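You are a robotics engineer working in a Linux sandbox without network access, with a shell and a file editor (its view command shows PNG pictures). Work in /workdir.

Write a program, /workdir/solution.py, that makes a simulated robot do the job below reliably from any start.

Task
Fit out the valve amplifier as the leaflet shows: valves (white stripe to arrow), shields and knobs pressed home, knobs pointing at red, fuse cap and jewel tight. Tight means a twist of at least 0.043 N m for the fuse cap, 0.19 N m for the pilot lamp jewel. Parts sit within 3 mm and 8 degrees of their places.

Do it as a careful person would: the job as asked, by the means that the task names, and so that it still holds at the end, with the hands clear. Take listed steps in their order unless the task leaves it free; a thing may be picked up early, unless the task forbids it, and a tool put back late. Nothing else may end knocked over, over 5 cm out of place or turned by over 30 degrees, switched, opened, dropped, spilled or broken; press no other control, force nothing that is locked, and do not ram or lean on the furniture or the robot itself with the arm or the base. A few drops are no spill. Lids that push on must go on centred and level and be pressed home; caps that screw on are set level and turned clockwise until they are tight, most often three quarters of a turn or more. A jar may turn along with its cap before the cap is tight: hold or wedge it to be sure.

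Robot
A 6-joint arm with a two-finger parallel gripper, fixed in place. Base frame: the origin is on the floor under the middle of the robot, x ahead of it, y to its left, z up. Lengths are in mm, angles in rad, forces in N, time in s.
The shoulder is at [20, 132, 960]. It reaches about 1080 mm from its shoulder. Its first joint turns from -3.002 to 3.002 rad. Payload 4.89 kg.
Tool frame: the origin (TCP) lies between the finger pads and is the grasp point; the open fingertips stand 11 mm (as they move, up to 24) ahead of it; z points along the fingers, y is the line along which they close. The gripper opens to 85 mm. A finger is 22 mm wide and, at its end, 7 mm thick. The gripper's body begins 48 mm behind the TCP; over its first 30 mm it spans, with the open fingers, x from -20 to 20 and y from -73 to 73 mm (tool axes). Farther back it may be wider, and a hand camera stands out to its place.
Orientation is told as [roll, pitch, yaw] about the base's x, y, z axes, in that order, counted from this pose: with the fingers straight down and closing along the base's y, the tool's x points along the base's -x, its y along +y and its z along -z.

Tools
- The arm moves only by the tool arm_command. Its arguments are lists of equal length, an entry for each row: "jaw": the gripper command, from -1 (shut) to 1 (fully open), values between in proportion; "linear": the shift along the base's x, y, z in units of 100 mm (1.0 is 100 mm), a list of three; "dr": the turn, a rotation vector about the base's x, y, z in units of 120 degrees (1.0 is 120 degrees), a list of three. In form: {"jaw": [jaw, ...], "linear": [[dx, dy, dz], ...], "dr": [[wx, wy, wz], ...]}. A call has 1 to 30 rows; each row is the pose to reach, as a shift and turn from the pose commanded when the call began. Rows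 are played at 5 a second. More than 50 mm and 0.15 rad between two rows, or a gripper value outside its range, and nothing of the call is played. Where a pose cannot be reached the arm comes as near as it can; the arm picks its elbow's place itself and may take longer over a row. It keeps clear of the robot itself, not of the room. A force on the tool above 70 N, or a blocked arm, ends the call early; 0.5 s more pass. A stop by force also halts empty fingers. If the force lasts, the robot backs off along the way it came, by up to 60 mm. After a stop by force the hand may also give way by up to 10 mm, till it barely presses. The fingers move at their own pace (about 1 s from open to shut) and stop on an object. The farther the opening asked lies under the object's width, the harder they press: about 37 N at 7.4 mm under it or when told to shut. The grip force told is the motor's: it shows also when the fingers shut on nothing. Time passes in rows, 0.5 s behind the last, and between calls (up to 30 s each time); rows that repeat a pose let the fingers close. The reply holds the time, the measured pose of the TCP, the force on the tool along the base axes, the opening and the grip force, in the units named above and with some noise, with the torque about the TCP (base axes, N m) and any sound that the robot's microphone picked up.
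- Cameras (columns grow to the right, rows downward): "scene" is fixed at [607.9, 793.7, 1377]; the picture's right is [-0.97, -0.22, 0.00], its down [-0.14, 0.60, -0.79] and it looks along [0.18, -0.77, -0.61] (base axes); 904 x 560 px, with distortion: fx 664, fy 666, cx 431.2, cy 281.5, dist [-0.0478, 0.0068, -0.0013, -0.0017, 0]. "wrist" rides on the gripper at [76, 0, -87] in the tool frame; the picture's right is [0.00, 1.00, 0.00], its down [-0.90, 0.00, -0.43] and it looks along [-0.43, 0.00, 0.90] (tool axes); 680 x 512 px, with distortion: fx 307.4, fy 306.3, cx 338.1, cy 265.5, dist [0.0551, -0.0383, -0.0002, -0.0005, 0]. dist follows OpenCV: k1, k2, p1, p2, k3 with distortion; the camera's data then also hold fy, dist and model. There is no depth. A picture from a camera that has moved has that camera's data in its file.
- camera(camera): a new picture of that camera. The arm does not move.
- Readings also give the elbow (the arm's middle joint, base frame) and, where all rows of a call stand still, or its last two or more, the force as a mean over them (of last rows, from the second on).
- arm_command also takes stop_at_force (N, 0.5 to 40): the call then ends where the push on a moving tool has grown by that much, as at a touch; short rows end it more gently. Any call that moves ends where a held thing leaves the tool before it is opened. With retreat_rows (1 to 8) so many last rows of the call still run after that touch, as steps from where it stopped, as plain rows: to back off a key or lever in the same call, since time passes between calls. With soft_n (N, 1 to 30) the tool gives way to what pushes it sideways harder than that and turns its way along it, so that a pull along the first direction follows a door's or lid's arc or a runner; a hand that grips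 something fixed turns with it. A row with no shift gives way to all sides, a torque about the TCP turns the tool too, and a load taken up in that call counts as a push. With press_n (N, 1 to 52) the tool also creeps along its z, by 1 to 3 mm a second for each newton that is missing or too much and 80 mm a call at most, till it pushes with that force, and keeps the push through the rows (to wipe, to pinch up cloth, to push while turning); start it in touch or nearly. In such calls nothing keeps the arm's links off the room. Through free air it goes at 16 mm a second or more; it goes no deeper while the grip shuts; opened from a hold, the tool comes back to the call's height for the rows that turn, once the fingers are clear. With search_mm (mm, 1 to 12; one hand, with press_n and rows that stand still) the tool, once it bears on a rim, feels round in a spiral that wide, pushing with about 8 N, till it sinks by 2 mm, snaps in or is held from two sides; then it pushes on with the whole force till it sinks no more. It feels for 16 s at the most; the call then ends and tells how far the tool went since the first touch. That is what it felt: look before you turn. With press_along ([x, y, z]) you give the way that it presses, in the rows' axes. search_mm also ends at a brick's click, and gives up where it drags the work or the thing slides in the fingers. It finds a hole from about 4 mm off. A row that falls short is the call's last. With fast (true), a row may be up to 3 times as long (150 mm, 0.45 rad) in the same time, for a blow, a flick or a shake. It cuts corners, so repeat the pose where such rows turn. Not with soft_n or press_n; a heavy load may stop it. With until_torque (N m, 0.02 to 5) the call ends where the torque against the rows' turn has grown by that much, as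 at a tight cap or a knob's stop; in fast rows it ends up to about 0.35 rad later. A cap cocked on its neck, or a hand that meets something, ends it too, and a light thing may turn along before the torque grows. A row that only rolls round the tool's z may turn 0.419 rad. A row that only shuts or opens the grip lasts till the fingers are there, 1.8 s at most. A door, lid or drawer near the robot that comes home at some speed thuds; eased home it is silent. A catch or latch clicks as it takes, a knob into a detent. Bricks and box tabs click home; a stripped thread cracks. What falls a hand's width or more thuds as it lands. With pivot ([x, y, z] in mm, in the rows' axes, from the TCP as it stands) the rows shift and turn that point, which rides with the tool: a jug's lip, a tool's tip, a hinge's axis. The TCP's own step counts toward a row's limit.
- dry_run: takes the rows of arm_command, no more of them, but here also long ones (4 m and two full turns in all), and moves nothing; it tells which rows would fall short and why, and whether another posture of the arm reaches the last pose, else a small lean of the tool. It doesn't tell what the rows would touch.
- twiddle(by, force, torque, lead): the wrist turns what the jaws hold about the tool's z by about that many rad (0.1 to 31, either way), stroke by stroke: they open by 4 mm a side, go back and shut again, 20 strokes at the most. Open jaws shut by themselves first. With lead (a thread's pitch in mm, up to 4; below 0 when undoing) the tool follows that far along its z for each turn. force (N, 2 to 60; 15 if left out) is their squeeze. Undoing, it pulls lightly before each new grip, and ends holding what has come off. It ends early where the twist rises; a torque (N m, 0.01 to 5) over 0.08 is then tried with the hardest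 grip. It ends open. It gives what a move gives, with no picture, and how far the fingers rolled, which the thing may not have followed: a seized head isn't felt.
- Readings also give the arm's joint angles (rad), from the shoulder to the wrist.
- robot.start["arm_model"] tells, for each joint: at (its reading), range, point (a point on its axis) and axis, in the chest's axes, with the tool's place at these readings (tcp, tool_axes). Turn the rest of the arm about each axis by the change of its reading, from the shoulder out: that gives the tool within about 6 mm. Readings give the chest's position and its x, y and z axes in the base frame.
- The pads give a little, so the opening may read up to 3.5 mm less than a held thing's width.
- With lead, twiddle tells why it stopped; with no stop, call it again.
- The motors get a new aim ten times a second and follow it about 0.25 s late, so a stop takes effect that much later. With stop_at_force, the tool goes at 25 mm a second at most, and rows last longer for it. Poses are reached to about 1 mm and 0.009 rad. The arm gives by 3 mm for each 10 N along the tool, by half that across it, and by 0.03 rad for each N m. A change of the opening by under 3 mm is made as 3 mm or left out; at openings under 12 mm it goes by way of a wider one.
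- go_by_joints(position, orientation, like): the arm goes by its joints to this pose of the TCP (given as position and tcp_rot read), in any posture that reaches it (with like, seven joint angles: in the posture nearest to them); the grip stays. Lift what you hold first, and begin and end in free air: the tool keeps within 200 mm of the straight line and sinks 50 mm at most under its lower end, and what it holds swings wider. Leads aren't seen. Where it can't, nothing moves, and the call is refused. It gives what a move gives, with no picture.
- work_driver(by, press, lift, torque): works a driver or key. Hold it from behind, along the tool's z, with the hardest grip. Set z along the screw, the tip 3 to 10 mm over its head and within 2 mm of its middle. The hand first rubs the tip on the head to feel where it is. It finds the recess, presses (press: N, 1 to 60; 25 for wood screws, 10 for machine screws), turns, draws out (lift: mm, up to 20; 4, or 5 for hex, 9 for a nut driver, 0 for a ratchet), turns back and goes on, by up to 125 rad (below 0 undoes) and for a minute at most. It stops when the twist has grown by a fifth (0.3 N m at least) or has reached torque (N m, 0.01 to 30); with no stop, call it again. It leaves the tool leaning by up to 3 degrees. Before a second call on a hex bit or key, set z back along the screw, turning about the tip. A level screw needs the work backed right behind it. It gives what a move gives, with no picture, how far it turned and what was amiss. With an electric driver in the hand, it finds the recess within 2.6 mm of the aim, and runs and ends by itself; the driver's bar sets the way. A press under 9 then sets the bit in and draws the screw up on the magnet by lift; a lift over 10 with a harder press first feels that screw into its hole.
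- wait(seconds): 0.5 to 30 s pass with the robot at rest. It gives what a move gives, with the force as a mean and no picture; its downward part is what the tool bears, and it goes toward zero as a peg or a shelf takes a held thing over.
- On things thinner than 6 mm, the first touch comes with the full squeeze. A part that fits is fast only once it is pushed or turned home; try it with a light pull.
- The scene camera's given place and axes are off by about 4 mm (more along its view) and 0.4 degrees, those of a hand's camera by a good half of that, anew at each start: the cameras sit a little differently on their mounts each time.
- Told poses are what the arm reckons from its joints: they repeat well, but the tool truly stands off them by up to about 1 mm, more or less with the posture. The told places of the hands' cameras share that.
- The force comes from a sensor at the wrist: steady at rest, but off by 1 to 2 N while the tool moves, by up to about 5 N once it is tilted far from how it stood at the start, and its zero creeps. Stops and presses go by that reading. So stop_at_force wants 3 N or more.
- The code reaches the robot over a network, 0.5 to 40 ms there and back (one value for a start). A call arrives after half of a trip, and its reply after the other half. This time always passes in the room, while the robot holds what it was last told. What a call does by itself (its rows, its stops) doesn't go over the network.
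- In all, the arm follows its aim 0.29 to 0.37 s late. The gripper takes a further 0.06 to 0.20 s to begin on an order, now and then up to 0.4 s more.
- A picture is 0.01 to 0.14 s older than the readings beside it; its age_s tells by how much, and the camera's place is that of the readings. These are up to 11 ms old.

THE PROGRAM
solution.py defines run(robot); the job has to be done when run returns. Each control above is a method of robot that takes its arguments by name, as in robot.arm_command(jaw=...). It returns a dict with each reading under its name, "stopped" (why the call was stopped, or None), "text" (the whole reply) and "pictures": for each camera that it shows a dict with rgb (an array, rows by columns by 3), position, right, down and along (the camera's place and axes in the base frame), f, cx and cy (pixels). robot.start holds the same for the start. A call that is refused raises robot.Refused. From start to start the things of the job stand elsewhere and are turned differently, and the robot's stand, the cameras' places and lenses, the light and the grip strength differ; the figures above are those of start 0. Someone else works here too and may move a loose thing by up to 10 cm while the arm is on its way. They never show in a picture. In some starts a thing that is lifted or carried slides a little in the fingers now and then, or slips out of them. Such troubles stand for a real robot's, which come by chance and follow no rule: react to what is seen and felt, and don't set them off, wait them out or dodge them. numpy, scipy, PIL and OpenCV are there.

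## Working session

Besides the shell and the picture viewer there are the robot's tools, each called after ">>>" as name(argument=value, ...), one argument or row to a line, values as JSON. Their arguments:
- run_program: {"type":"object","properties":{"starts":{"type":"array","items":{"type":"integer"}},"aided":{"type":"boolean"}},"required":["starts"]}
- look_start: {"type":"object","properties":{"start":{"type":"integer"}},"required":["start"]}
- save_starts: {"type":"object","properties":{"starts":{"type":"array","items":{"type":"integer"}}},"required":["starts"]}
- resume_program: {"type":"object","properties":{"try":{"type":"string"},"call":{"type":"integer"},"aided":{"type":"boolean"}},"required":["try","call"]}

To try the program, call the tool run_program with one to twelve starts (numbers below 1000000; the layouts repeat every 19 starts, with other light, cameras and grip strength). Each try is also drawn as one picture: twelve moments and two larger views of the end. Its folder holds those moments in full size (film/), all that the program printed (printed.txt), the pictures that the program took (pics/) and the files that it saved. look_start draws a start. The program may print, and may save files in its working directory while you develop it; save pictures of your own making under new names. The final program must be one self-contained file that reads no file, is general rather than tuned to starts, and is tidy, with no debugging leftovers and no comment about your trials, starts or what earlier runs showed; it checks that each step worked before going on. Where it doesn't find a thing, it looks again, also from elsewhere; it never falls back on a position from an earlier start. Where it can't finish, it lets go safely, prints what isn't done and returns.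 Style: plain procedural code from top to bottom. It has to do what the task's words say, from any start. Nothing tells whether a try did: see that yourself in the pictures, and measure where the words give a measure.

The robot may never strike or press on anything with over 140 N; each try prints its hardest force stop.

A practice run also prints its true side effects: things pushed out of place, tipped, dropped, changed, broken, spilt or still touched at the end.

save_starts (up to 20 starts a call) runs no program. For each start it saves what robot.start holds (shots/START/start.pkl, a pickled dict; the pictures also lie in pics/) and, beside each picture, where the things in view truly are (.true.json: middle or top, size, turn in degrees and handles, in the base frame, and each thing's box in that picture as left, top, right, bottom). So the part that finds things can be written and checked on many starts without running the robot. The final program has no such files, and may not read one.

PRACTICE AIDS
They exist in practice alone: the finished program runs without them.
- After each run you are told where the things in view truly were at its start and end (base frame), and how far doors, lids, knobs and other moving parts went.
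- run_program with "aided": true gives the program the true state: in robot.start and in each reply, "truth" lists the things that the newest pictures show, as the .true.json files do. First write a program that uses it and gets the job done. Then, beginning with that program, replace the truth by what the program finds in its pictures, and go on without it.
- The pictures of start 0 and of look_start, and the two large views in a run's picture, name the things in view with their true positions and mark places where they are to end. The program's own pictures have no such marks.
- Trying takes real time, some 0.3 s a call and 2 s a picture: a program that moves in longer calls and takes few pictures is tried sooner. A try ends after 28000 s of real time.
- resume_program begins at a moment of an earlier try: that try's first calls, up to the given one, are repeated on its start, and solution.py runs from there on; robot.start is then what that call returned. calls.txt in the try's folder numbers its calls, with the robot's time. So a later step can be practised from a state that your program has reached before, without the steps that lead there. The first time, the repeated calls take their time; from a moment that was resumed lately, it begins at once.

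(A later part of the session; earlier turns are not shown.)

>>> run_program(
  starts=[110,111,112,113,114,115,116,117,118],
)

```text
start 110: the program ran to its end; ended at 1054 s after 476 calls; force stops 0; side effects: none; picture: runs/028_start110/film.png
truly, at the start (base frame, mm): amplifier chassis middle [808.0, 172.0, 801.0], turned -84.0 degrees; mains fuse middle [539.0, 250.0, 760.0], turned -102.0 degrees; preamp valve middle [678.0, 417.0, 774.0], turned -130.0 degrees; preamp valve middle [612.0, 200.0, 781.0], turned -125.0 degrees; valve shield middle [654.0, 75.0, 773.0], turned -64.0 degrees; valve shield middle [639.0, -27.0, 773.0], turned -37.0 degrees; power valve middle [749.0, 435.0, 755.0], turned -139.0 degrees; power valve middle [612.0, 260.0, 790.0], turned -50.0 degrees; rectifier valve middle [612.0, 320.0, 797.0], turned -115.0 degrees; fuse cap middle [538.0, 180.0, 748.0], turned 8.0 degrees; pilot lamp jewel middle [586.0, 127.0, 748.0], turned 154.0 degrees; pointer knob middle [587.0, 512.0, 748.0], turned 159.0 degrees; pointer knob middle [546.0, 461.0, 748.0], turned -152.0 degrees; pointer knob middle [528.0, 382.0, 748.0], turned -24.0 degrees; fuse block middle [539.0, 250.0, 748.0], turned -102.0 degrees; valve block middle [612.0, 320.0, 750.0], turned -90.0 degrees
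truly, at the end (base frame, mm): amplifier chassis middle [808.0, 172.0, 801.0], turned -84.0 degrees; preamp valve middle [794.0, 316.0, 821.0], turned -84.0 degrees; preamp valve middle [801.0, 246.0, 821.0], turned -83.0 degrees; valve shield middle [800.0, 246.0, 829.0], turned 28.0 degrees; valve shield middle [794.0, 316.0, 829.0], turned -2.0 degrees; power valve middle [814.0, 112.0, 830.0], turned -85.0 degrees; power valve middle [807.0, 177.0, 830.0], turned -84.0 degrees; rectifier valve middle [821.0, 37.0, 837.0], turned -82.0 degrees; fuse cap middle [761.0, 31.0, 816.0], turned -7.0 degrees; pilot lamp jewel middle [754.0, 101.0, 807.0], turned 119.0 degrees; pointer knob middle [743.0, 241.0, 807.0], turned -85.0 degrees; pointer knob middle [750.0, 176.0, 807.0], turned -85.0 degrees; pointer knob middle [737.0, 305.0, 807.0], turned -85.0 degrees; fuse block middle [539.0, 251.0, 748.0], turned -102.0 degrees; valve block middle [612.0, 320.0, 750.0], turned -90.0 degrees

start 111: the program ran to its end; ended at 1081 s after 488 calls; force stops 0; side effects: none; picture: runs/028_start111/film.png
truly, at the start (base frame, mm): amplifier chassis middle [937.0, 299.0, 801.0], turned -86.0 degrees; mains fuse middle [676.0, 188.0, 760.0], turned -90.0 degrees; preamp valve middle [762.0, 330.0, 781.0], turned -65.0 degrees; preamp valve middle [762.0, 150.0, 781.0], turned -125.0 degrees; valve shield middle [861.0, 46.0, 773.0], turned 6.0 degrees; valve shield middle [840.0, -43.0, 773.0], turned -18.0 degrees; power valve middle [785.0, 482.0, 755.0], turned -169.0 degrees; power valve middle [762.0, 210.0, 790.0], turned -50.0 degrees; rectifier valve middle [762.0, 270.0, 797.0], turned -115.0 degrees; fuse cap middle [801.0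, 36.0, 748.0], turned 48.0 degrees; pilot lamp jewel middle [696.0, -7.0, 748.0], turned 150.0 degrees; pointer knob middle [679.0, 388.0, 748.0], turned -17.0 degrees; pointer knob middle [683.0, 311.0, 748.0], turned -128.0 degrees; pointer knob middle [680.0, 248.0, 748.0], turned -108.0 degrees
truly, at the end (base frame, mm): amplifier chassis middle [937.0, 299.0, 801.0], turned -86.0 degrees; preamp valve middle [932.0, 373.0, 821.0], turned -85.0 degrees; preamp valve middle [927.0, 443.0, 821.0], turned -84.0 degrees; valve shield middle [932.0, 373.0, 829.0], turned 37.0 degrees; valve shield middle [927.0, 443.0, 829.0], turned 26.0 degrees; power valve middle [942.0, 239.0, 830.0], turned -87.0 degrees; power valve middle [937.0, 304.0, 830.0], turned -85.0 degrees; rectifier valve middle [947.0, 164.0, 837.0], turned -86.0 degrees; fuse cap middle [887.0, 160.0, 816.0], turned 51.0 degrees; pilot lamp jewel middle [882.0, 230.0, 807.0], turned 168.0 degrees; pointer knob middle [875.0, 369.0, 807.0], turned -87.0 degrees; pointer knob middle [870.0, 434.0, 807.0], turned -87.0 degrees; pointer knob middle [879.0, 305.0, 807.0], turned -85.0 degrees; valve block middle [762.0, 270.0, 750.0], turned -90.0 degrees; fuse block middle [676.0, 188.0, 748.0], turned -90.0 degrees; white patch lead middle [755.0, 600.0, 743.0]

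start 112: the program ran to its end; ended at 1126 s after 504 calls; force stops 0; side effects: none; picture: runs/028_start112/film.png
truly, at the start (base frame, mm): amplifier chassis middle [831.0, 330.0, 801.0], turned 92.0 degrees; mains fuse middle [524.0, 249.0, 760.0], turned -78.0 degrees; preamp valve middle [614.0, 411.0, 781.0], turned -55.0 degrees; preamp valve middle [643.0, 233.0, 781.0], turned -115.0 degrees; valve shield middle [627.0, 88.0, 773.0], turned -17.0 degrees; valve shield middle [580.0, 12.0, 773.0], turned -171.0 degrees; power valve middle [687.0, 480.0, 755.0], turned 104.0 degrees; power valve middle [633.0, 292.0, 790.0], turned -40.0 degrees; rectifier valve middle [623.0, 351.0, 797.0], turned -105.0 degrees; fuse cap middle [614.0, 168.0, 748.0], turned -14.0 degrees; pilot lamp jewel middle [549.0, 79.0, 748.0], turned 16.0 degrees; pointer knob middle [625.0, 560.0, 748.0], turned 151.0 degrees; pointer knob middle [525.0, 396.0, 748.0], turned -134.0 degrees; pointer knob middle [505.0, 328.0, 748.0], turned 69.0 degrees; fuse block middle [524.0, 249.0, 748.0], turned -78.0 degrees; valve block middle [623.0, 351.0, 750.0], turned -80.0 degrees
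truly, at the end (base frame, mm): amplifier chassis middle [831.0, 330.0, 801.0], turned 92.0 degrees; valve shield middle [833.0, 255.0, 829.0], turned 64.0 degrees; valve shield middle [835.0, 185.0, 829.0], turned -145.0 degrees; power valve middle [829.0, 390.0, 830.0], turned 92.0 degrees; power valve middle [831.0, 325.0, 830.0], turned 92.0 degrees; rectifier valve middle [827.0, 465.0, 837.0], turned 91.0 degrees; fuse cap middle [887.0, 467.0, 816.0], turned -51.0 degrees; pilot lamp jewel middle [889.0, 397.0, 807.0], turned 39.0 degrees; pointer knob middle [892.0, 192.0, 807.0], turned 91.0 degrees; pointer knob middle [888.0, 322.0, 807.0], turned 91.0 degrees; pointer knob middle [890.0, 257.0, 807.0], turned 92.0 degrees; valve block middle [623.0, 351.0, 750.0], turned -80.0 degrees; fuse block middle [524.0, 249.0, 748.0], turned -78.0 degrees; white patch lead middle [605.0, 650.0, 743.0]; white patch plug middle [724.0, 626.0, 747.0], turned -90.0 degrees

start 113: the program ran to its end; ended at 1126 s after 509 calls; force stops 0; side effects: none; picture: runs/028_start113/film.png
truly, at the start (base frame, mm): amplifier chassis middle [888.0, 7.0, 801.0], turned -90.0 degrees; mains fuse middle [622.0, 62.0, 760.0], turned -83.0 degrees; preamp valve middle [706.0, 183.0, 781.0], turned -65.0 degrees; preamp valve middle [706.0, 3.0, 781.0], turned -125.0 degrees; valve shield middle [705.0, -79.0, 773.0], turned -85.0 degrees; valve shield middle [779.0, -219.0, 773.0], turned 18.0 degrees; power valve middle [841.0, 357.0, 755.0], turned -19.0 degrees; power valve middle [706.0, 63.0, 790.0], turned -50.0 degrees; rectifier valve middle [706.0, 123.0, 797.0], turned -115.0 degrees; fuse cap middle [615.0, -59.0, 748.0], turned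 -76.0 degrees; pilot lamp jewel middle [662.0, -147.0, 748.0], turned 163.0 degrees; pointer knob middle [764.0, 298.0, 748.0], turned 28.0 degrees; pointer knob middle [623.0, 246.0, 748.0], turned -118.0 degrees; pointer knob middle [634.0, 148.0, 748.0], turned -15.0 degrees
truly, at the end (base frame, mm): amplifier chassis middle [888.0, 7.0, 801.0], turned -90.0 degrees; valve shield middle [888.0, 152.0, 829.0], turned -52.0 degrees; valve shield middle [888.0, 82.0, 829.0], turned -1.0 degrees; power valve middle [888.0, -53.0, 830.0], turned -88.0 degrees; power valve middle [888.0, 12.0, 830.0], turned -90.0 degrees; rectifier valve middle [888.0, -128.0, 837.0], turned -90.0 degrees; fuse cap middle [828.0, -128.0, 816.0], turned -65.0 degrees; pilot lamp jewel middle [828.0, -58.0, 807.0], turned -171.0 degrees; pointer knob middle [831.0, 17.0, 807.0], turned -88.0 degrees; pointer knob middle [831.0, 147.0, 807.0], turned -91.0 degrees; pointer knob middle [831.0, 82.0, 807.0], turned -92.0 degrees; fuse block middle [622.0, 61.0, 748.0], turned -83.0 degrees; valve block middle [706.0, 123.0, 750.0], turned -90.0 degrees

start 114: the program ran to its end; ended at 1034 s after 471 calls; force stops 0; side effects: none; picture: runs/028_start114/film.png
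truly, at the start (base frame, mm): amplifier chassis middle [856.0, 202.0, 801.0], turned 87.0 degrees; mains fuse middle [686.0, 50.0, 760.0], turned -84.0 degrees; preamp valve middle [706.0, 303.0, 781.0], turned -66.0 degrees; preamp valve middle [705.0, 123.0, 781.0], turned -126.0 degrees; valve shield middle [794.0, -62.0, 773.0], turned -118.0 degrees; valve shield middle [680.0, -184.0, 773.0], turned -76.0 degrees; power valve middle [707.0, 363.0, 790.0], turned -106.0 degrees; power valve middle [705.0, 183.0, 790.0], turned -51.0 degrees; rectifier valve middle [706.0, 243.0, 797.0], turned -116.0 degrees; fuse cap middle [639.0, 144.0, 748.0], turned -155.0 degrees; pilot lamp jewel middle [618.0, -61.0, 748.0], turned -74.0 degrees; pointer knob middle [640.0, 361.0, 748.0], turned -46.0 degrees; pointer knob middle [634.0, 288.0, 748.0], turned -139.0 degrees; pointer knob middle [641.0, 206.0, 748.0], turned -16.0 degrees
truly, at the end (base frame, mm): amplifier chassis middle [856.0, 202.0, 801.0], turned 87.0 degrees; preamp valve middle [850.0, 57.0, 821.0], turned 87.0 degrees; preamp valve middle [853.0, 127.0, 821.0], turned 86.0 degrees; valve shield middle [853.0, 127.0, 829.0], turned -14.0 degrees; valve shield middle [850.0, 57.0, 829.0], turned -58.0 degrees; power valve middle [856.0, 197.0, 830.0], turned 85.0 degrees; power valve middle [859.0, 262.0, 830.0], turned 88.0 degrees; rectifier valve middle [863.0, 337.0, 838.0], turned 90.0 degrees; fuse cap middle [922.0, 334.0, 816.0], turned -158.0 degrees; pilot lamp jewel middle [919.0, 264.0, 807.0], turned -49.0 degrees; pointer knob middle [910.0, 124.0, 807.0], turned 89.0 degrees; pointer knob middle [907.0, 59.0, 807.0], turned 88.0 degrees; pointer knob middle [913.0, 189.0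, 807.0], turned 88.0 degrees; valve block middle [706.0, 243.0, 750.0], turned -91.0 degrees; fuse block middle [686.0, 50.0, 748.0], turned -84.0 degrees; white patch lead middle [705.0, 550.0, 743.0]

start 115: the program ran to its end; ended at 1039 s after 475 calls; force stops 0; side effects: none; picture: runs/028_start115/film.png
truly, at the start (base frame, mm): amplifier chassis middle [950.0, 146.0, 801.0], turned -95.0 degrees; mains fuse middle [679.0, 206.0, 760.0], turned -71.0 degrees; preamp valve middle [785.0, 322.0, 781.0], turned -63.0 degrees; preamp valve middle [792.0, 142.0, 781.0], turned -123.0 degrees; valve shield middle [772.0, 67.0, 773.0], turned 38.0 degrees; valve shield middle [781.0, -57.0, 773.0], turned 89.0 degrees; power valve middle [817.0, 496.0, 755.0], turned 130.0 degrees; power valve middle [790.0, 202.0, 790.0], turned -48.0 degrees; rectifier valve middle [788.0, 262.0, 797.0], turned -113.0 degrees; fuse cap middle [682.0, 121.0, 748.0], turned -175.0 degrees; pilot lamp jewel middle [675.0, -17.0, 748.0], turned -2.0 degrees; pointer knob middle [701.0, 436.0, 748.0], turned -48.0 degrees; pointer knob middle [678.0, 355.0, 748.0], turned -105.0 degrees; pointer knob middle [684.0, 276.0, 748.0], turned -21.0 degrees; fuse block middle [679.0, 206.0, 748.0], turned -71.0 degrees; valve block middle [788.0, 262.0, 750.0], turned -88.0 degrees
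truly, at the end (base frame, mm): amplifier chassis middle [950.0, 146.0, 801.0], turned -95.0 degrees; preamp valve middle [964.0, 290.0, 821.0], turned -95.0 degrees; preamp valve middle [958.0, 221.0, 821.0], turned -94.0 degrees; valve shield middle [957.0, 221.0, 829.0], turned 71.0 degrees; valve shield middle [964.0, 290.0, 829.0], turned 114.0 degrees; power valve middle [945.0, 86.0, 830.0], turned -96.0 degrees; power valve middle [952.0, 151.0, 830.0], turned -94.0 degrees; rectifier valve middle [937.0, 12.0, 837.0], turned -92.0 degrees; fuse cap middle [878.0, 17.0, 816.0], turned 168.0 degrees; pilot lamp jewel middle [884.0, 87.0, 807.0], turned 7.0 degrees; pointer knob middle [907.0, 291.0, 807.0], turned -95.0 degrees; pointer knob middle [900.0, 226.0, 807.0], turned -94.0 degrees; pointer knob middle [894.0, 161.0, 807.0], turned -96.0 degrees; fuse block middle [678.0, 207.0, 748.0], turned -71.0 degrees; valve block middle [788.0, 262.0, 750.0], turned -88.0 degrees

start 116: the program ran to its end; ended at 1039 s after 474 calls; force stops 0; side effects: none; picture: runs/028_start116/film.png
truly, at the start (base frame, mm): amplifier chassis middle [902.0, 35.0, 801.0], turned -85.0 degrees; mains fuse middle [619.0, 42.0, 760.0], turned -93.0 degrees; preamp valve middle [703.0, 168.0, 781.0], turned -64.0 degrees; preamp valve middle [706.0, -12.0, 781.0], turned -124.0 degrees; valve shield middle [751.0, -160.0, 773.0], turned -80.0 degrees; valve shield middle [800.0, -226.0, 773.0], turned 25.0 degrees; power valve middle [742.0, 331.0, 755.0], turned 23.0 degrees; power valve middle [705.0, 48.0, 790.0], turned -49.0 degrees; rectifier valve middle [704.0, 108.0, 797.0], turned -114.0 degrees; fuse cap middle [636.0, -102.0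, 748.0], turned 26.0 degrees; pilot lamp jewel middle [748.0, -78.0, 748.0], turned -103.0 degrees; pointer knob middle [632.0, 298.0, 748.0], turned 147.0 degrees; pointer knob middle [625.0, 175.0, 748.0], turned -144.0 degrees; pointer knob middle [622.0, 119.0, 748.0], turned -2.0 degrees; fuse block middle [619.0, 42.0, 748.0], turned -93.0 degrees; valve block middle [704.0, 108.0, 750.0], turned -89.0 degrees
truly, at the end (base frame, mm): amplifier chassis middle [902.0, 35.0, 801.0], turned -85.0 degrees; preamp valve middle [889.0, 179.0, 821.0], turned -84.0 degrees; valve shield middle [895.0, 110.0, 829.0], turned -134.0 degrees; valve shield middle [888.0, 179.0, 829.0], turned 53.0 degrees; power valve middle [908.0, -25.0, 830.0], turned -85.0 degrees; power valve middle [902.0, 40.0, 830.0], turned -84.0 degrees; rectifier valve middle [915.0, -100.0, 837.0], turned -84.0 degrees; fuse cap middle [855.0, -105.0, 816.0], turned 26.0 degrees; pilot lamp jewel middle [848.0, -35.0, 807.0], turned -120.0 degrees; pointer knob middle [844.0, 39.0, 807.0], turned -84.0 degrees; pointer knob middle [832.0, 169.0, 807.0], turned -86.0 degrees; pointer knob middle [838.0, 104.0, 807.0], turned -85.0 degrees; fuse block middle [619.0, 42.0, 748.0], turned -93.0 degrees; valve block middle [704.0, 108.0, 750.0], turned -89.0 degrees

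start 117: the program ran to its end; ended at 1162 s after 520 calls; force stops 0; side effects: none; picture: runs/028_start117/film.png
truly, at the start (base frame, mm): amplifier chassis middle [752.0, -363.0, 801.0], turned -135.0 degrees; mains fuse middle [539.0, -194.0, 760.0], turned -143.0 degrees; preamp valve middle [772.0, -175.0, 773.0], turned -76.0 degrees; preamp valve middle [592.0, -310.0, 781.0], turned -167.0 degrees; valve shield middle [498.0, -324.0, 773.0], turned -157.0 degrees; valve shield middle [550.0, -583.0, 773.0], turned 171.0 degrees; power valve middle [821.0, -70.0, 755.0], turned -38.0 degrees; power valve middle [632.0, -265.0, 790.0], turned -92.0 degrees; rectifier valve middle [671.0, -220.0, 797.0], turned -157.0 degrees; fuse cap middle [476.0, -400.0, 748.0], turned -126.0 degrees; pilot lamp jewel middle [416.0, -347.0, 748.0], turned -14.0 degrees; pointer knob middle [681.0, -56.0, 748.0], turned 120.0 degrees; pointer knob middle [641.0, -110.0, 748.0], turned -165.0 degrees; pointer knob middle [582.0, -142.0, 748.0], turned -87.0 degrees; fuse block middle [539.0, -194.0, 748.0], turned -143.0 degrees
truly, at the end (base frame, mm): amplifier chassis middle [752.0, -363.0, 801.0], turned -135.0 degrees; preamp valve middle [806.0, -311.0, 821.0], turned -136.0 degrees; preamp valve middle [856.0, -262.0, 821.0], turned -135.0 degrees; valve shield middle [855.0, -261.0, 829.0], turned -143.0 degrees; valve shield middle [805.0, -311.0, 829.0], turned -86.0 degrees; power valve middle [709.0, -406.0, 830.0], turned -139.0 degrees; power valve middle [756.0, -360.0, 830.0], turned -135.0 degrees; rectifier valve middle [656.0, -458.0, 837.0], turned -133.0 degrees; fuse cap middle [614.0, -415.0, 816.0], turned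 -116.0 degrees; pilot lamp jewel middle [664.0, -366.0, 806.0], turned 0.0 degrees; pointer knob middle [719.0, -315.0, 807.0], turned -136.0 degrees; pointer knob middle [765.0, -270.0, 807.0], turned -135.0 degrees; pointer knob middle [811.0, -224.0, 807.0], turned -136.0 degrees; fuse block middle [539.0, -194.0, 748.0], turned -143.0 degrees; valve block middle [671.0, -220.0, 750.0], turned -132.0 degrees

start 118: the program ran to its end; ended at 1022 s after 457 calls; force stops 0; side effects: none; picture: runs/028_start118/film.png
truly, at the start (base frame, mm): amplifier chassis middle [811.0, 227.0, 801.0], turned -87.0 degrees; mains fuse middle [588.0, 245.0, 760.0], turned -90.0 degrees; preamp valve middle [662.0, 380.0, 781.0], turned -65.0 degrees; preamp valve middle [662.0, 200.0, 781.0], turned -125.0 degrees; valve shield middle [647.0, 114.0, 773.0], turned -95.0 degrees; valve shield middle [783.0, -86.0, 773.0], turned -99.0 degrees; power valve middle [662.0, 440.0, 790.0], turned -105.0 degrees; power valve middle [662.0, 260.0, 790.0], turned -50.0 degrees; rectifier valve middle [662.0, 320.0, 797.0], turned -115.0 degrees; fuse cap middle [609.0, 65.0, 748.0], turned -89.0 degrees; pilot lamp jewel middle [716.0, -18.0, 748.0], turned 80.0 degrees; pointer knob middle [651.0, 506.0, 748.0], turned 126.0 degrees; pointer knob middle [585.0, 349.0, 748.0], turned -116.0 degrees; pointer knob middle [605.0, 298.0, 748.0], turned 10.0 degrees
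truly, at the end (base frame, mm): amplifier chassis middle [811.0, 227.0, 801.0], turned -87.0 degrees; preamp valve middle [807.0, 302.0, 821.0], turned -87.0 degrees; preamp valve middle [804.0, 372.0, 821.0], turned -87.0 degrees; valve shield middle [803.0, 372.0, 829.0], turned -80.0 degrees; valve shield middle [807.0, 302.0, 829.0], turned 0.0 degrees; power valve middle [811.0, 232.0, 830.0], turned -86.0 degrees; power valve middle [814.0, 167.0, 830.0], turned -86.0 degrees; rectifier valve middle [818.0, 92.0, 837.0], turned -84.0 degrees; fuse cap middle [758.0, 89.0, 816.0], turned -88.0 degrees; pilot lamp jewel middle [754.0, 159.0, 806.0], turned 125.0 degrees; pointer knob middle [750.0, 299.0, 807.0], turned -87.0 degrees; pointer knob middle [746.0, 364.0, 807.0], turned -86.0 degrees; pointer knob middle [753.0, 234.0, 807.0], turned -88.0 degrees; fuse block middle [588.0, 245.0, 748.0], turned -90.0 degrees; valve block middle [662.0, 320.0, 750.0], turned -90.0 degrees
```

View /workdir/runs/028_start112/film.png

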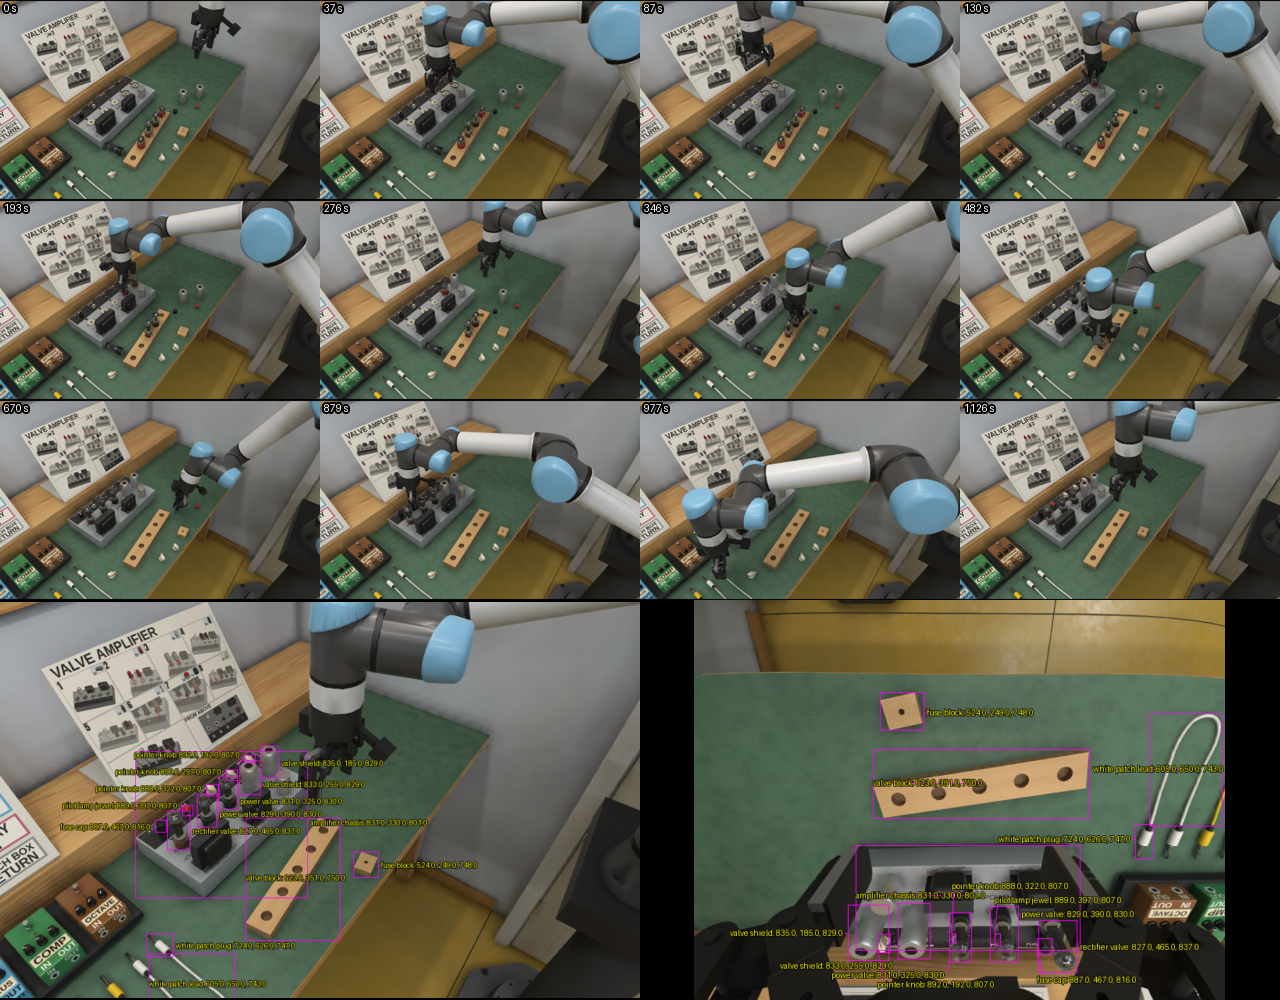

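```bash
cd /workdir; wc -c runs/028_*/printed.txt; ls runs/028_start112 runs/028_start112/film
```

```text
0 runs/028_start110/printed.txt
0 runs/028_start111/printed.txt
0 runs/028_start112/printed.txt
0 runs/028_start113/printed.txt
0 runs/028_start114/printed.txt
0 runs/028_start115/printed.txt
0 runs/028_start116/printed.txt
0 runs/028_start117/printed.txt
0 runs/028_start118/printed.txt
0 total
runs/028_start112:
calls.txt
film
film.png
pics
printed.txt
solution.py

runs/028_start112/film:
00_0s.png
01_37s.png
02_87s.png
03_130s.png
04_193s.png
05_276s.png
06_346s.png
07_482s.png
08_670s.png
09_879s.png
10_977s.png
11_1126s.png
```

>>> run_program(
  starts=[119,120,121,122,123,124,125,126,127,128],
)

```text
start 119: the program ran to its end; ended at 1176 s after 518 calls; force stops 0; side effects: none; picture: runs/029_start119/film.png
truly, at the start (base frame, mm): amplifier chassis middle [843.0, -137.0, 801.0], turned 81.0 degrees; mains fuse middle [600.0, -222.0, 760.0], turned -85.0 degrees; preamp valve middle [662.0, 30.0, 781.0], turned -65.0 degrees; preamp valve middle [662.0, -150.0, 781.0], turned -125.0 degrees; valve shield middle [676.0, -270.0, 773.0], turned -61.0 degrees; valve shield middle [685.0, -379.0, 773.0], turned 81.0 degrees; power valve middle [823.0, 145.0, 755.0], turned -173.0 degrees; power valve middle [662.0, -90.0, 790.0], turned -50.0 degrees; rectifier valve middle [662.0, -30.0, 797.0], turned -115.0 degrees; fuse cap middle [617.0, -288.0, 748.0], turned -70.0 degrees; pilot lamp jewel middle [592.0, -359.0, 748.0], turned 111.0 degrees; pointer knob middle [688.0, 173.0, 748.0], turned -4.0 degrees; pointer knob middle [593.0, 69.0, 748.0], turned 49.0 degrees; pointer knob middle [589.0, -94.0, 748.0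], turned 5.0 degrees
truly, at the end (base frame, mm): amplifier chassis middle [843.0, -137.0, 801.0], turned 81.0 degrees; preamp valve middle [822.0, -281.0, 821.0], turned 73.0 degrees; preamp valve middle [832.0, -211.0, 821.0], turned 82.0 degrees; valve shield middle [832.0, -211.0, 829.0], turned -113.0 degrees; valve shield middle [821.0, -281.0, 829.0], turned 102.0 degrees; power valve middle [853.0, -78.0, 830.0], turned 82.0 degrees; power valve middle [843.0, -142.0, 830.0], turned 82.0 degrees; rectifier valve middle [866.0, -4.0, 838.0], turned 83.0 degrees; fuse cap middle [923.0, -13.0, 816.0], turned -48.0 degrees; pilot lamp jewel middle [912.0, -82.0, 807.0], turned 153.0 degrees; pointer knob middle [898.0, -156.0, 807.0], turned 81.0 degrees; pointer knob middle [879.0, -284.0, 807.0], turned 82.0 degrees; pointer knob middle [889.0, -220.0, 807.0], turned 82.0 degrees; valve block middle [662.0, -30.0, 750.0], turned -90.0 degrees; fuse block middle [600.0, -221.0, 748.0], turned -85.0 degrees

start 120: the program ran to its end; ended at 1071 s after 493 calls; force stops 0; side effects: none; picture: runs/029_start120/film.png
truly, at the start (base frame, mm): amplifier chassis middle [927.0, 247.0, 801.0], turned -88.0 degrees; mains fuse middle [624.0, 211.0, 760.0], turned -88.0 degrees; preamp valve middle [712.0, 380.0, 781.0], turned -65.0 degrees; preamp valve middle [712.0, 200.0, 781.0], turned -125.0 degrees; valve shield middle [661.0, 84.0, 773.0], turned 115.0 degrees; valve shield middle [735.0, 99.0, 773.0], turned -177.0 degrees; power valve middle [783.0, 304.0, 755.0], turned -151.0 degrees; power valve middle [712.0, 260.0, 790.0], turned -50.0 degrees; rectifier valve middle [712.0, 320.0, 797.0], turned -115.0 degrees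; fuse cap middle [618.0, 21.0, 748.0], turned -16.0 degrees; pilot lamp jewel middle [684.0, 139.0, 748.0], turned -113.0 degrees; pointer knob middle [783.0, 542.0, 748.0], turned 44.0 degrees; pointer knob middle [652.0, 468.0, 748.0], turned 21.0 degrees; pointer knob middle [639.0, 392.0, 748.0], turned -36.0 degrees; fuse block middle [624.0, 211.0, 748.0], turned -88.0 degrees; valve block middle [712.0, 320.0, 750.0], turned -90.0 degrees
truly, at the end (base frame, mm): amplifier chassis middle [927.0, 247.0, 801.0], turned -88.0 degrees; preamp valve middle [923.0, 392.0, 821.0], turned -88.0 degrees; preamp valve middle [925.0, 322.0, 821.0], turned -87.0 degrees; valve shield middle [924.0, 322.0, 829.0], turned 157.0 degrees; valve shield middle [922.0, 392.0, 829.0], turned -156.0 degrees; power valve middle [929.0, 187.0, 830.0], turned -97.0 degrees; power valve middle [927.0, 252.0, 830.0], turned -88.0 degrees; rectifier valve middle [931.0, 112.0, 837.0], turned -89.0 degrees; fuse cap middle [870.0, 111.0, 816.0], turned -11.0 degrees; pilot lamp jewel middle [868.0, 181.0, 807.0], turned -163.0 degrees; pointer knob middle [867.0, 321.0, 807.0], turned -87.0 degrees; pointer knob middle [869.0, 256.0, 807.0], turned -89.0 degrees; pointer knob middle [865.0, 386.0, 807.0], turned -88.0 degrees; fuse block middle [624.0, 210.0, 748.0], turned -88.0 degrees; valve block middle [712.0, 320.0, 750.0], turned -90.0 degrees

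start 121: the program ran to its end; ended at 1500 s after 670 calls; force stops 0; side effects: none; picture: runs/029_start121/film.png
truly, at the start (base frame, mm): amplifier chassis middle [918.0, 264.0, 801.0], turned 95.0 degrees; mains fuse middle [696.0, 181.0, 760.0], turned -83.0 degrees; preamp valve middle [762.0, 330.0, 781.0], turned -65.0 degrees; preamp valve middle [762.0, 150.0, 781.0], turned -125.0 degrees; valve shield middle [759.0, 50.0, 773.0], turned 117.0 degrees; valve shield middle [915.0, -33.0, 773.0], turned 89.0 degrees; power valve middle [669.0, 475.0, 755.0], turned 5.0 degrees; power valve middle [762.0, 210.0, 790.0], turned -50.0 degrees; rectifier valve middle [762.0, 270.0, 797.0], turned -115.0 degrees; fuse cap middle [710.0, 119.0, 748.0], turned -86.0 degrees; pilot lamp jewel middle [706.0, -37.0, 748.0], turned 55.0 degrees; pointer knob middle [767.0, 465.0, 748.0], turned 132.0 degrees; pointer knob middle [674.0, 376.0, 748.0], turned -147.0 degrees; pointer knob middle [678.0, 323.0, 748.0], turned -2.0 degrees
truly, at the end (base frame, mm): amplifier chassis middle [881.0, 259.0, 801.0], turned 94.0 degrees; preamp valve middle [886.0, 184.0, 821.0], turned 93.0 degrees; preamp valve middle [890.0, 114.0, 821.0], turned 99.0 degrees; valve shield middle [886.0, 184.0, 829.0], turned 46.0 degrees; valve shield middle [890.0, 114.0, 829.0], turned 84.0 degrees; power valve middle [877.0, 319.0, 830.0], turned 96.0 degrees; power valve middle [881.0, 254.0, 830.0], turned 103.0 degrees; rectifier valve middle [871.0, 393.0, 838.0], turned 92.0 degrees; fuse cap middle [932.0, 397.0, 816.0], turned -83.0 degrees; pilot lamp jewel middle [936.0, 328.0, 807.0], turned 72.0 degrees; pointer knob middle [939.0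, 253.0, 807.0], turned 95.0 degrees; pointer knob middle [943.0, 188.0, 807.0], turned 94.0 degrees; pointer knob middle [947.0, 123.0, 807.0], turned 92.0 degrees; fuse block middle [696.0, 182.0, 748.0], turned -83.0 degrees; valve block middle [755.0, 270.0, 750.0], turned -87.0 degrees; white patch lead middle [755.0, 600.0, 743.0]

start 122: the program ran to its end; ended at 1115 s after 509 calls; force stops 0; side effects: none; picture: runs/029_start122/film.png
truly, at the start (base frame, mm): amplifier chassis middle [691.0, -544.0, 801.0], turned -144.0 degrees; mains fuse middle [490.0, -353.0, 760.0], turned -139.0 degrees; preamp valve middle [631.0, -305.0, 781.0], turned -110.0 degrees; preamp valve middle [441.0, -536.0, 774.0], turned -8.0 degrees; valve shield middle [397.0, -465.0, 773.0], turned -129.0 degrees; valve shield middle [334.0, -582.0, 773.0], turned 68.0 degrees; power valve middle [716.0, -174.0, 755.0], turned 60.0 degrees; power valve middle [546.0, -390.0, 790.0], turned -95.0 degrees; rectifier valve middle [588.0, -348.0, 797.0], turned -160.0 degrees; fuse cap middle [435.0, -386.0, 748.0], turned 72.0 degrees; pilot lamp jewel middle [365.0, -427.0, 748.0], turned 134.0 degrees; pointer knob middle [637.0, -205.0, 748.0], turned -121.0 degrees; pointer knob middle [567.0, -233.0, 748.0], turned 66.0 degrees; pointer knob middle [517.0, -279.0, 748.0], turned -67.0 degrees
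truly, at the end (base frame, mm): amplifier chassis middle [691.0, -544.0, 801.0], turned -144.0 degrees; valve shield middle [809.0, -459.0, 829.0], turned -104.0 degrees; valve shield middle [752.0, -500.0, 829.0], turned 176.0 degrees; power valve middle [643.0, -580.0, 830.0], turned -142.0 degrees; power valve middle [696.0, -541.0, 830.0], turned -143.0 degrees; rectifier valve middle [583.0, -624.0, 837.0], turned -144.0 degrees; fuse cap middle [547.0, -575.0, 816.0], turned 108.0 degrees; pilot lamp jewel middle [604.0, -534.0, 807.0], turned 118.0 degrees; pointer knob middle [771.0, -415.0, 807.0], turned -143.0 degrees; pointer knob middle [666.0, -492.0, 807.0], turned -144.0 degrees; pointer knob middle [718.0, -454.0, 807.0], turned -146.0 degrees; fuse block middle [492.0, -352.0, 748.0], turned -139.0 degrees; valve block middle [588.0, -348.0, 750.0], turned -135.0 degrees; white patch lead middle [817.0, -110.0, 743.0]

start 123: the program ran to its end; ended at 1130 s after 499 calls; force stops 0; side effects: none; picture: runs/029_start123/film.png
truly, at the start (base frame, mm): amplifier chassis middle [897.0, 35.0, 801.0], turned 81.0 degrees; mains fuse middle [620.0, 49.0, 760.0], turned -93.0 degrees; preamp valve middle [717.0, 195.0, 781.0], turned -70.0 degrees; preamp valve middle [702.0, 16.0, 781.0], turned -130.0 degrees; valve shield middle [661.0, -116.0, 773.0], turned -114.0 degrees; valve shield middle [680.0, -188.0, 773.0], turned -52.0 degrees; power valve middle [778.0, 304.0, 755.0], turned -30.0 degrees; power valve middle [707.0, 75.0, 790.0], turned -55.0 degrees; rectifier valve middle [712.0, 135.0, 797.0], turned -120.0 degrees; fuse cap middle [610.0, -34.0, 748.0], turned 85.0 degrees; pilot lamp jewel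 middle [725.0, -130.0, 748.0], turned -78.0 degrees; pointer knob middle [735.0, 381.0, 748.0], turned -93.0 degrees; pointer knob middle [621.0, 196.0, 748.0], turned 107.0 degrees; pointer knob middle [638.0, 128.0, 748.0], turned -101.0 degrees
truly, at the end (base frame, mm): amplifier chassis middle [897.0, 35.0, 801.0], turned 81.0 degrees; preamp valve middle [887.0, -39.0, 821.0], turned 81.0 degrees; preamp valve middle [876.0, -108.0, 821.0], turned 82.0 degrees; valve shield middle [886.0, -39.0, 829.0], turned -179.0 degrees; valve shield middle [875.0, -108.0, 829.0], turned -46.0 degrees; power valve middle [907.0, 94.0, 830.0], turned 82.0 degrees; power valve middle [897.0, 30.0, 830.0], turned 83.0 degrees; rectifier valve middle [919.0, 168.0, 837.0], turned 84.0 degrees; fuse cap middle [977.0, 159.0, 816.0], turned 92.0 degrees; pilot lamp jewel middle [967.0, 90.0, 807.0], turned -63.0 degrees; pointer knob middle [943.0, -48.0, 807.0], turned 82.0 degrees; pointer knob middle [933.0, -112.0, 807.0], turned 82.0 degrees; pointer knob middle [953.0, 16.0, 807.0], turned 82.0 degrees; fuse block middle [620.0, 49.0, 748.0], turned -93.0 degrees; valve block middle [712.0, 135.0, 750.0], turned -95.0 degrees

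start 124: the program ran to its end; ended at 1471 s after 648 calls; force stops 0; side effects: none; picture: runs/029_start124/film.png
truly, at the start (base frame, mm): amplifier chassis middle [985.0, 148.0, 801.0], turned 90.0 degrees; mains fuse middle [697.0, 188.0, 760.0], turned -97.0 degrees; preamp valve middle [889.0, 373.0, 774.0], turned -157.0 degrees; preamp valve middle [762.0, 150.0, 781.0], turned -125.0 degrees; valve shield middle [766.0, 70.0, 773.0], turned -96.0 degrees; valve shield middle [832.0, -32.0, 773.0], turned -128.0 degrees; power valve middle [752.0, 459.0, 755.0], turned 54.0 degrees; power valve middle [762.0, 210.0, 790.0], turned -50.0 degrees; rectifier valve middle [847.0, 269.0, 758.0], turned 59.0 degrees; fuse cap middle [834.0, 29.0, 748.0], turned -52.0 degrees; pilot lamp jewel middle [754.0, 12.0, 748.0], turned -108.0 degrees; pointer knob middle [784.0, 534.0, 748.0], turned -170.0 degrees; pointer knob middle [689.0, 330.0, 748.0], turned -158.0 degrees; pointer knob middle [688.0, 266.0, 748.0], turned -32.0 degrees; fuse block middle [697.0, 188.0, 748.0], turned -97.0 degrees; valve block middle [762.0, 270.0, 750.0], turned -90.0 degrees
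truly, at the end (base frame, mm): amplifier chassis middle [967.0, 144.0, 801.0], turned 89.0 degrees; preamp valve middle [967.0, 70.0, 821.0], turned 91.0 degrees; valve shield middle [966.0, 70.0, 829.0], turned -168.0 degrees; valve shield middle [965.0, 0.0, 829.0], turned -130.0 degrees; power valve middle [968.0, 204.0, 830.0], turned 91.0 degrees; power valve middle [967.0, 139.0, 830.0], turned 90.0 degrees; rectifier valve middle [969.0, 279.0, 837.0], turned 88.0 degrees; fuse cap middle [1029.0, 279.0, 816.0], turned -24.0 degrees; pilot lamp jewel middle [1028.0, 209.0, 807.0], turned -81.0 degrees; pointer knob middle [1022.0, 4.0, 807.0], turned 90.0 degrees; pointer knob middle [1023.0, 69.0, 807.0], turned 89.0 degrees; pointer knob middle [1024.0, 134.0, 807.0], turned 89.0 degrees; fuse block middle [697.0, 188.0, 748.0], turned -97.0 degrees; valve block middle [762.0, 270.0, 750.0], turned -90.0 degrees

start 125: the program ran to its end; ended at 1497 s after 670 calls; force stops 0; side effects: none; picture: runs/029_start125/film.png
truly, at the start (base frame, mm): amplifier chassis middle [931.0, 341.0, 801.0], turned 87.0 degrees; mains fuse middle [642.0, 195.0, 760.0], turned -97.0 degrees; preamp valve middle [771.0, 236.0, 774.0], turned -6.0 degrees; preamp valve middle [739.0, 71.0, 755.0], turned 178.0 degrees; valve shield middle [818.0, 108.0, 773.0], turned 62.0 degrees; valve shield middle [805.0, 8.0, 773.0], turned -162.0 degrees; power valve middle [620.0, 386.0, 755.0], turned 88.0 degrees; power valve middle [712.0, 210.0, 790.0], turned -50.0 degrees; rectifier valve middle [712.0, 270.0, 797.0], turned -115.0 degrees; fuse cap middle [720.0, -14.0, 748.0], turned -128.0 degrees; pilot lamp jewel middle [671.0, -8.0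, 748.0], turned -83.0 degrees; pointer knob middle [783.0, 376.0, 748.0], turned 104.0 degrees; pointer knob middle [645.0, 443.0, 748.0], turned 56.0 degrees; pointer knob middle [627.0, 307.0, 748.0], turned -32.0 degrees; fuse block middle [642.0, 195.0, 748.0], turned -97.0 degrees; valve block middle [712.0, 270.0, 750.0], turned -90.0 degrees
truly, at the end (base frame, mm): amplifier chassis middle [909.0, 339.0, 801.0], turned 87.0 degrees; preamp valve middle [902.0, 195.0, 821.0], turned 88.0 degrees; preamp valve middle [905.0, 264.0, 821.0], turned 87.0 degrees; valve shield middle [905.0, 264.0, 829.0], turned 105.0 degrees; valve shield middle [901.0, 195.0, 829.0], turned -145.0 degrees; power valve middle [909.0, 334.0, 830.0], turned 90.0 degrees; power valve middle [913.0, 399.0, 830.0], turned 90.0 degrees; rectifier valve middle [917.0, 474.0, 837.0], turned 85.0 degrees; fuse cap middle [977.0, 471.0, 816.0], turned -111.0 degrees; pilot lamp jewel middle [973.0, 401.0, 807.0], turned -59.0 degrees; pointer knob middle [962.0, 261.0, 807.0], turned 88.0 degrees; pointer knob middle [959.0, 196.0, 807.0], turned 86.0 degrees; pointer knob middle [966.0, 326.0, 807.0], turned 87.0 degrees; valve block middle [692.0, 272.0, 750.0], turned -95.0 degrees; fuse block middle [641.0, 195.0, 748.0], turned -96.0 degrees; white patch lead middle [705.0, 600.0, 743.0]

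start 126: the program ran to its end; ended at 1281 s after 554 calls; force stops 0; side effects: none; picture: runs/029_start126/film.png
truly, at the start (base frame, mm): amplifier chassis middle [794.0, 271.0, 801.0], turned 87.0 degrees; mains fuse middle [522.0, 211.0, 760.0], turned -90.0 degrees; preamp valve middle [615.0, 406.0, 781.0], turned -67.0 degrees; preamp valve middle [663.0, 203.0, 765.0], turned -99.0 degrees; valve shield middle [658.0, 19.0, 773.0], turned -91.0 degrees; valve shield middle [547.0, -9.0, 773.0], turned -167.0 degrees; power valve middle [619.0, 554.0, 755.0], turned 171.0 degrees; power valve middle [611.0, 286.0, 790.0], turned -52.0 degrees; rectifier valve middle [671.0, 343.0, 782.0], turned -26.0 degrees; fuse cap middle [528.0, 152.0, 748.0], turned -58.0 degrees; pilot lamp jewel middle [583.0, 119.0, 748.0], turned 158.0 degrees; pointer knob middle [560.0, 539.0, 748.0], turned -44.0 degrees; pointer knob middle [531.0, 390.0, 748.0], turned -118.0 degrees; pointer knob middle [547.0, 297.0, 748.0], turned -32.0 degrees; fuse block middle [522.0, 211.0, 748.0], turned -90.0 degrees; valve block middle [613.0, 346.0, 750.0], turned -92.0 degrees
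truly, at the end (base frame, mm): amplifier chassis middle [794.0, 271.0, 801.0], turned 87.0 degrees; preamp valve middle [787.0, 126.0, 821.0], turned 88.0 degrees; preamp valve middle [791.0, 196.0, 821.0], turned 89.0 degrees; valve shield middle [787.0, 126.0, 829.0], turned -81.0 degrees; valve shield middle [790.0, 196.0, 829.0], turned -75.0 degrees; power valve middle [796.0, 331.0, 830.0], turned 92.0 degrees; power valve middle [794.0, 266.0, 830.0], turned 90.0 degrees; rectifier valve middle [801.0, 406.0, 837.0], turned 89.0 degrees; fuse cap middle [860.0, 403.0, 816.0], turned -112.0 degrees; pilot lamp jewel middle [857.0, 333.0, 807.0], turned 162.0 degrees; pointer knob middle [847.0, 193.0, 807.0], turned 86.0 degrees; pointer knob middle [844.0, 128.0, 807.0], turned 87.0 degrees; pointer knob middle [850.0, 258.0, 807.0], turned 86.0 degrees; valve block middle [613.0, 346.0, 750.0], turned -92.0 degrees; fuse block middle [522.0, 211.0, 748.0], turned -90.0 degrees; white patch lead middle [605.0, 650.0, 743.0]

start 127: the program ran to its end; ended at 1058 s after 472 calls; force stops 0; side effects: none; picture: runs/029_start127/film.png
truly, at the start (base frame, mm): amplifier chassis middle [923.0, 206.0, 801.0], turned -95.0 degrees; mains fuse middle [693.0, 239.0, 760.0], turned -93.0 degrees; preamp valve middle [762.0, 380.0, 781.0], turned -65.0 degrees; preamp valve middle [762.0, 200.0, 781.0], turned -125.0 degrees; valve shield middle [736.0, 99.0, 773.0], turned -10.0 degrees; valve shield middle [839.0, -124.0, 773.0], turned 92.0 degrees; power valve middle [863.0, 502.0, 755.0], turned 162.0 degrees; power valve middle [762.0, 260.0, 790.0], turned -50.0 degrees; rectifier valve middle [762.0, 320.0, 797.0],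 turned -115.0 degrees; fuse cap middle [705.0, 148.0, 748.0], turned -100.0 degrees; pilot lamp jewel middle [772.0, -4.0, 748.0], turned -49.0 degrees; pointer knob middle [766.0, 546.0, 748.0], turned -3.0 degrees; pointer knob middle [690.0, 444.0, 748.0], turned 26.0 degrees; pointer knob middle [671.0, 339.0, 748.0], turned -30.0 degrees
truly, at the end (base frame, mm): amplifier chassis middle [923.0, 206.0, 801.0], turned -95.0 degrees; preamp valve middle [937.0, 350.0, 821.0], turned -95.0 degrees; valve shield middle [930.0, 280.0, 829.0], turned 25.0 degrees; valve shield middle [936.0, 350.0, 829.0], turned 141.0 degrees; power valve middle [918.0, 146.0, 830.0], turned -96.0 degrees; power valve middle [924.0, 210.0, 830.0], turned -93.0 degrees; rectifier valve middle [911.0, 71.0, 837.0], turned -94.0 degrees; fuse cap middle [851.0, 77.0, 816.0], turned -95.0 degrees; pilot lamp jewel middle [858.0, 146.0, 807.0], turned -38.0 degrees; pointer knob middle [873.0, 285.0, 807.0], turned -96.0 degrees; pointer knob middle [867.0, 221.0, 807.0], turned -95.0 degrees; pointer knob middle [879.0, 350.0, 807.0], turned -94.0 degrees; fuse block middle [693.0, 239.0, 748.0], turned -93.0 degrees; valve block middle [762.0, 320.0, 750.0], turned -90.0 degrees

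start 128: the program ran to its end; ended at 1325 s after 588 calls; force stops 0; side effects: none; picture: runs/029_start128/film.png
truly, at the start (base frame, mm): amplifier chassis middle [878.0, 291.0, 801.0], turned 94.0 degrees; mains fuse middle [570.0, 263.0, 760.0], turned -92.0 degrees; preamp valve middle [688.0, 379.0, 781.0], turned -76.0 degrees; preamp valve middle [654.0, 202.0, 781.0], turned -136.0 degrees; valve shield middle [738.0, 46.0, 773.0], turned -54.0 degrees; valve shield middle [658.0, 12.0, 773.0], turned -84.0 degrees; power valve middle [764.0, 546.0, 755.0], turned -127.0 degrees; power valve middle [665.0, 261.0, 790.0], turned -61.0 degrees; rectifier valve middle [677.0, 320.0, 797.0], turned -126.0 degrees; fuse cap middle [575.0, 179.0, 748.0], turned -68.0 degrees; pilot lamp jewel middle [572.0, 105.0, 748.0], turned -68.0 degrees; pointer knob middle [650.0, 553.0, 748.0], turned -109.0 degrees; pointer knob middle [574.0, 464.0, 748.0], turned 151.0 degrees; pointer knob middle [582.0, 359.0, 748.0], turned 141.0 degrees; fuse block middle [570.0, 263.0, 748.0], turned -92.0 degrees; valve block middle [677.0, 320.0, 750.0], turned -101.0 degrees
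truly, at the end (base frame, mm): amplifier chassis middle [866.0, 288.0, 801.0], turned 93.0 degrees; preamp valve middle [871.0, 213.0, 821.0], turned 88.0 degrees; preamp valve middle [875.0, 143.0, 821.0], turned 94.0 degrees; valve shield middle [870.0, 213.0, 829.0], turned 39.0 degrees; valve shield middle [874.0, 143.0, 829.0], turned -69.0 degrees; power valve middle [862.0, 348.0, 830.0], turned 98.0 degrees; power valve middle [866.0, 283.0, 830.0], turned 94.0 degrees; rectifier valve middle [858.0, 423.0, 837.0], turned 94.0 degrees; fuse cap middle [917.0, 427.0, 816.0], turned -65.0 degrees; pilot lamp jewel middle [922.0, 357.0, 807.0], turned -49.0 degrees; pointer knob middle [923.0, 282.0, 807.0], turned 93.0 degrees; pointer knob middle [927.0, 217.0, 807.0], turned 93.0 degrees; pointer knob middle [931.0, 152.0, 807.0], turned 94.0 degrees; fuse block middle [571.0, 263.0, 748.0], turned -92.0 degrees; valve block middle [677.0, 320.0, 750.0], turned -101.0 degrees
```

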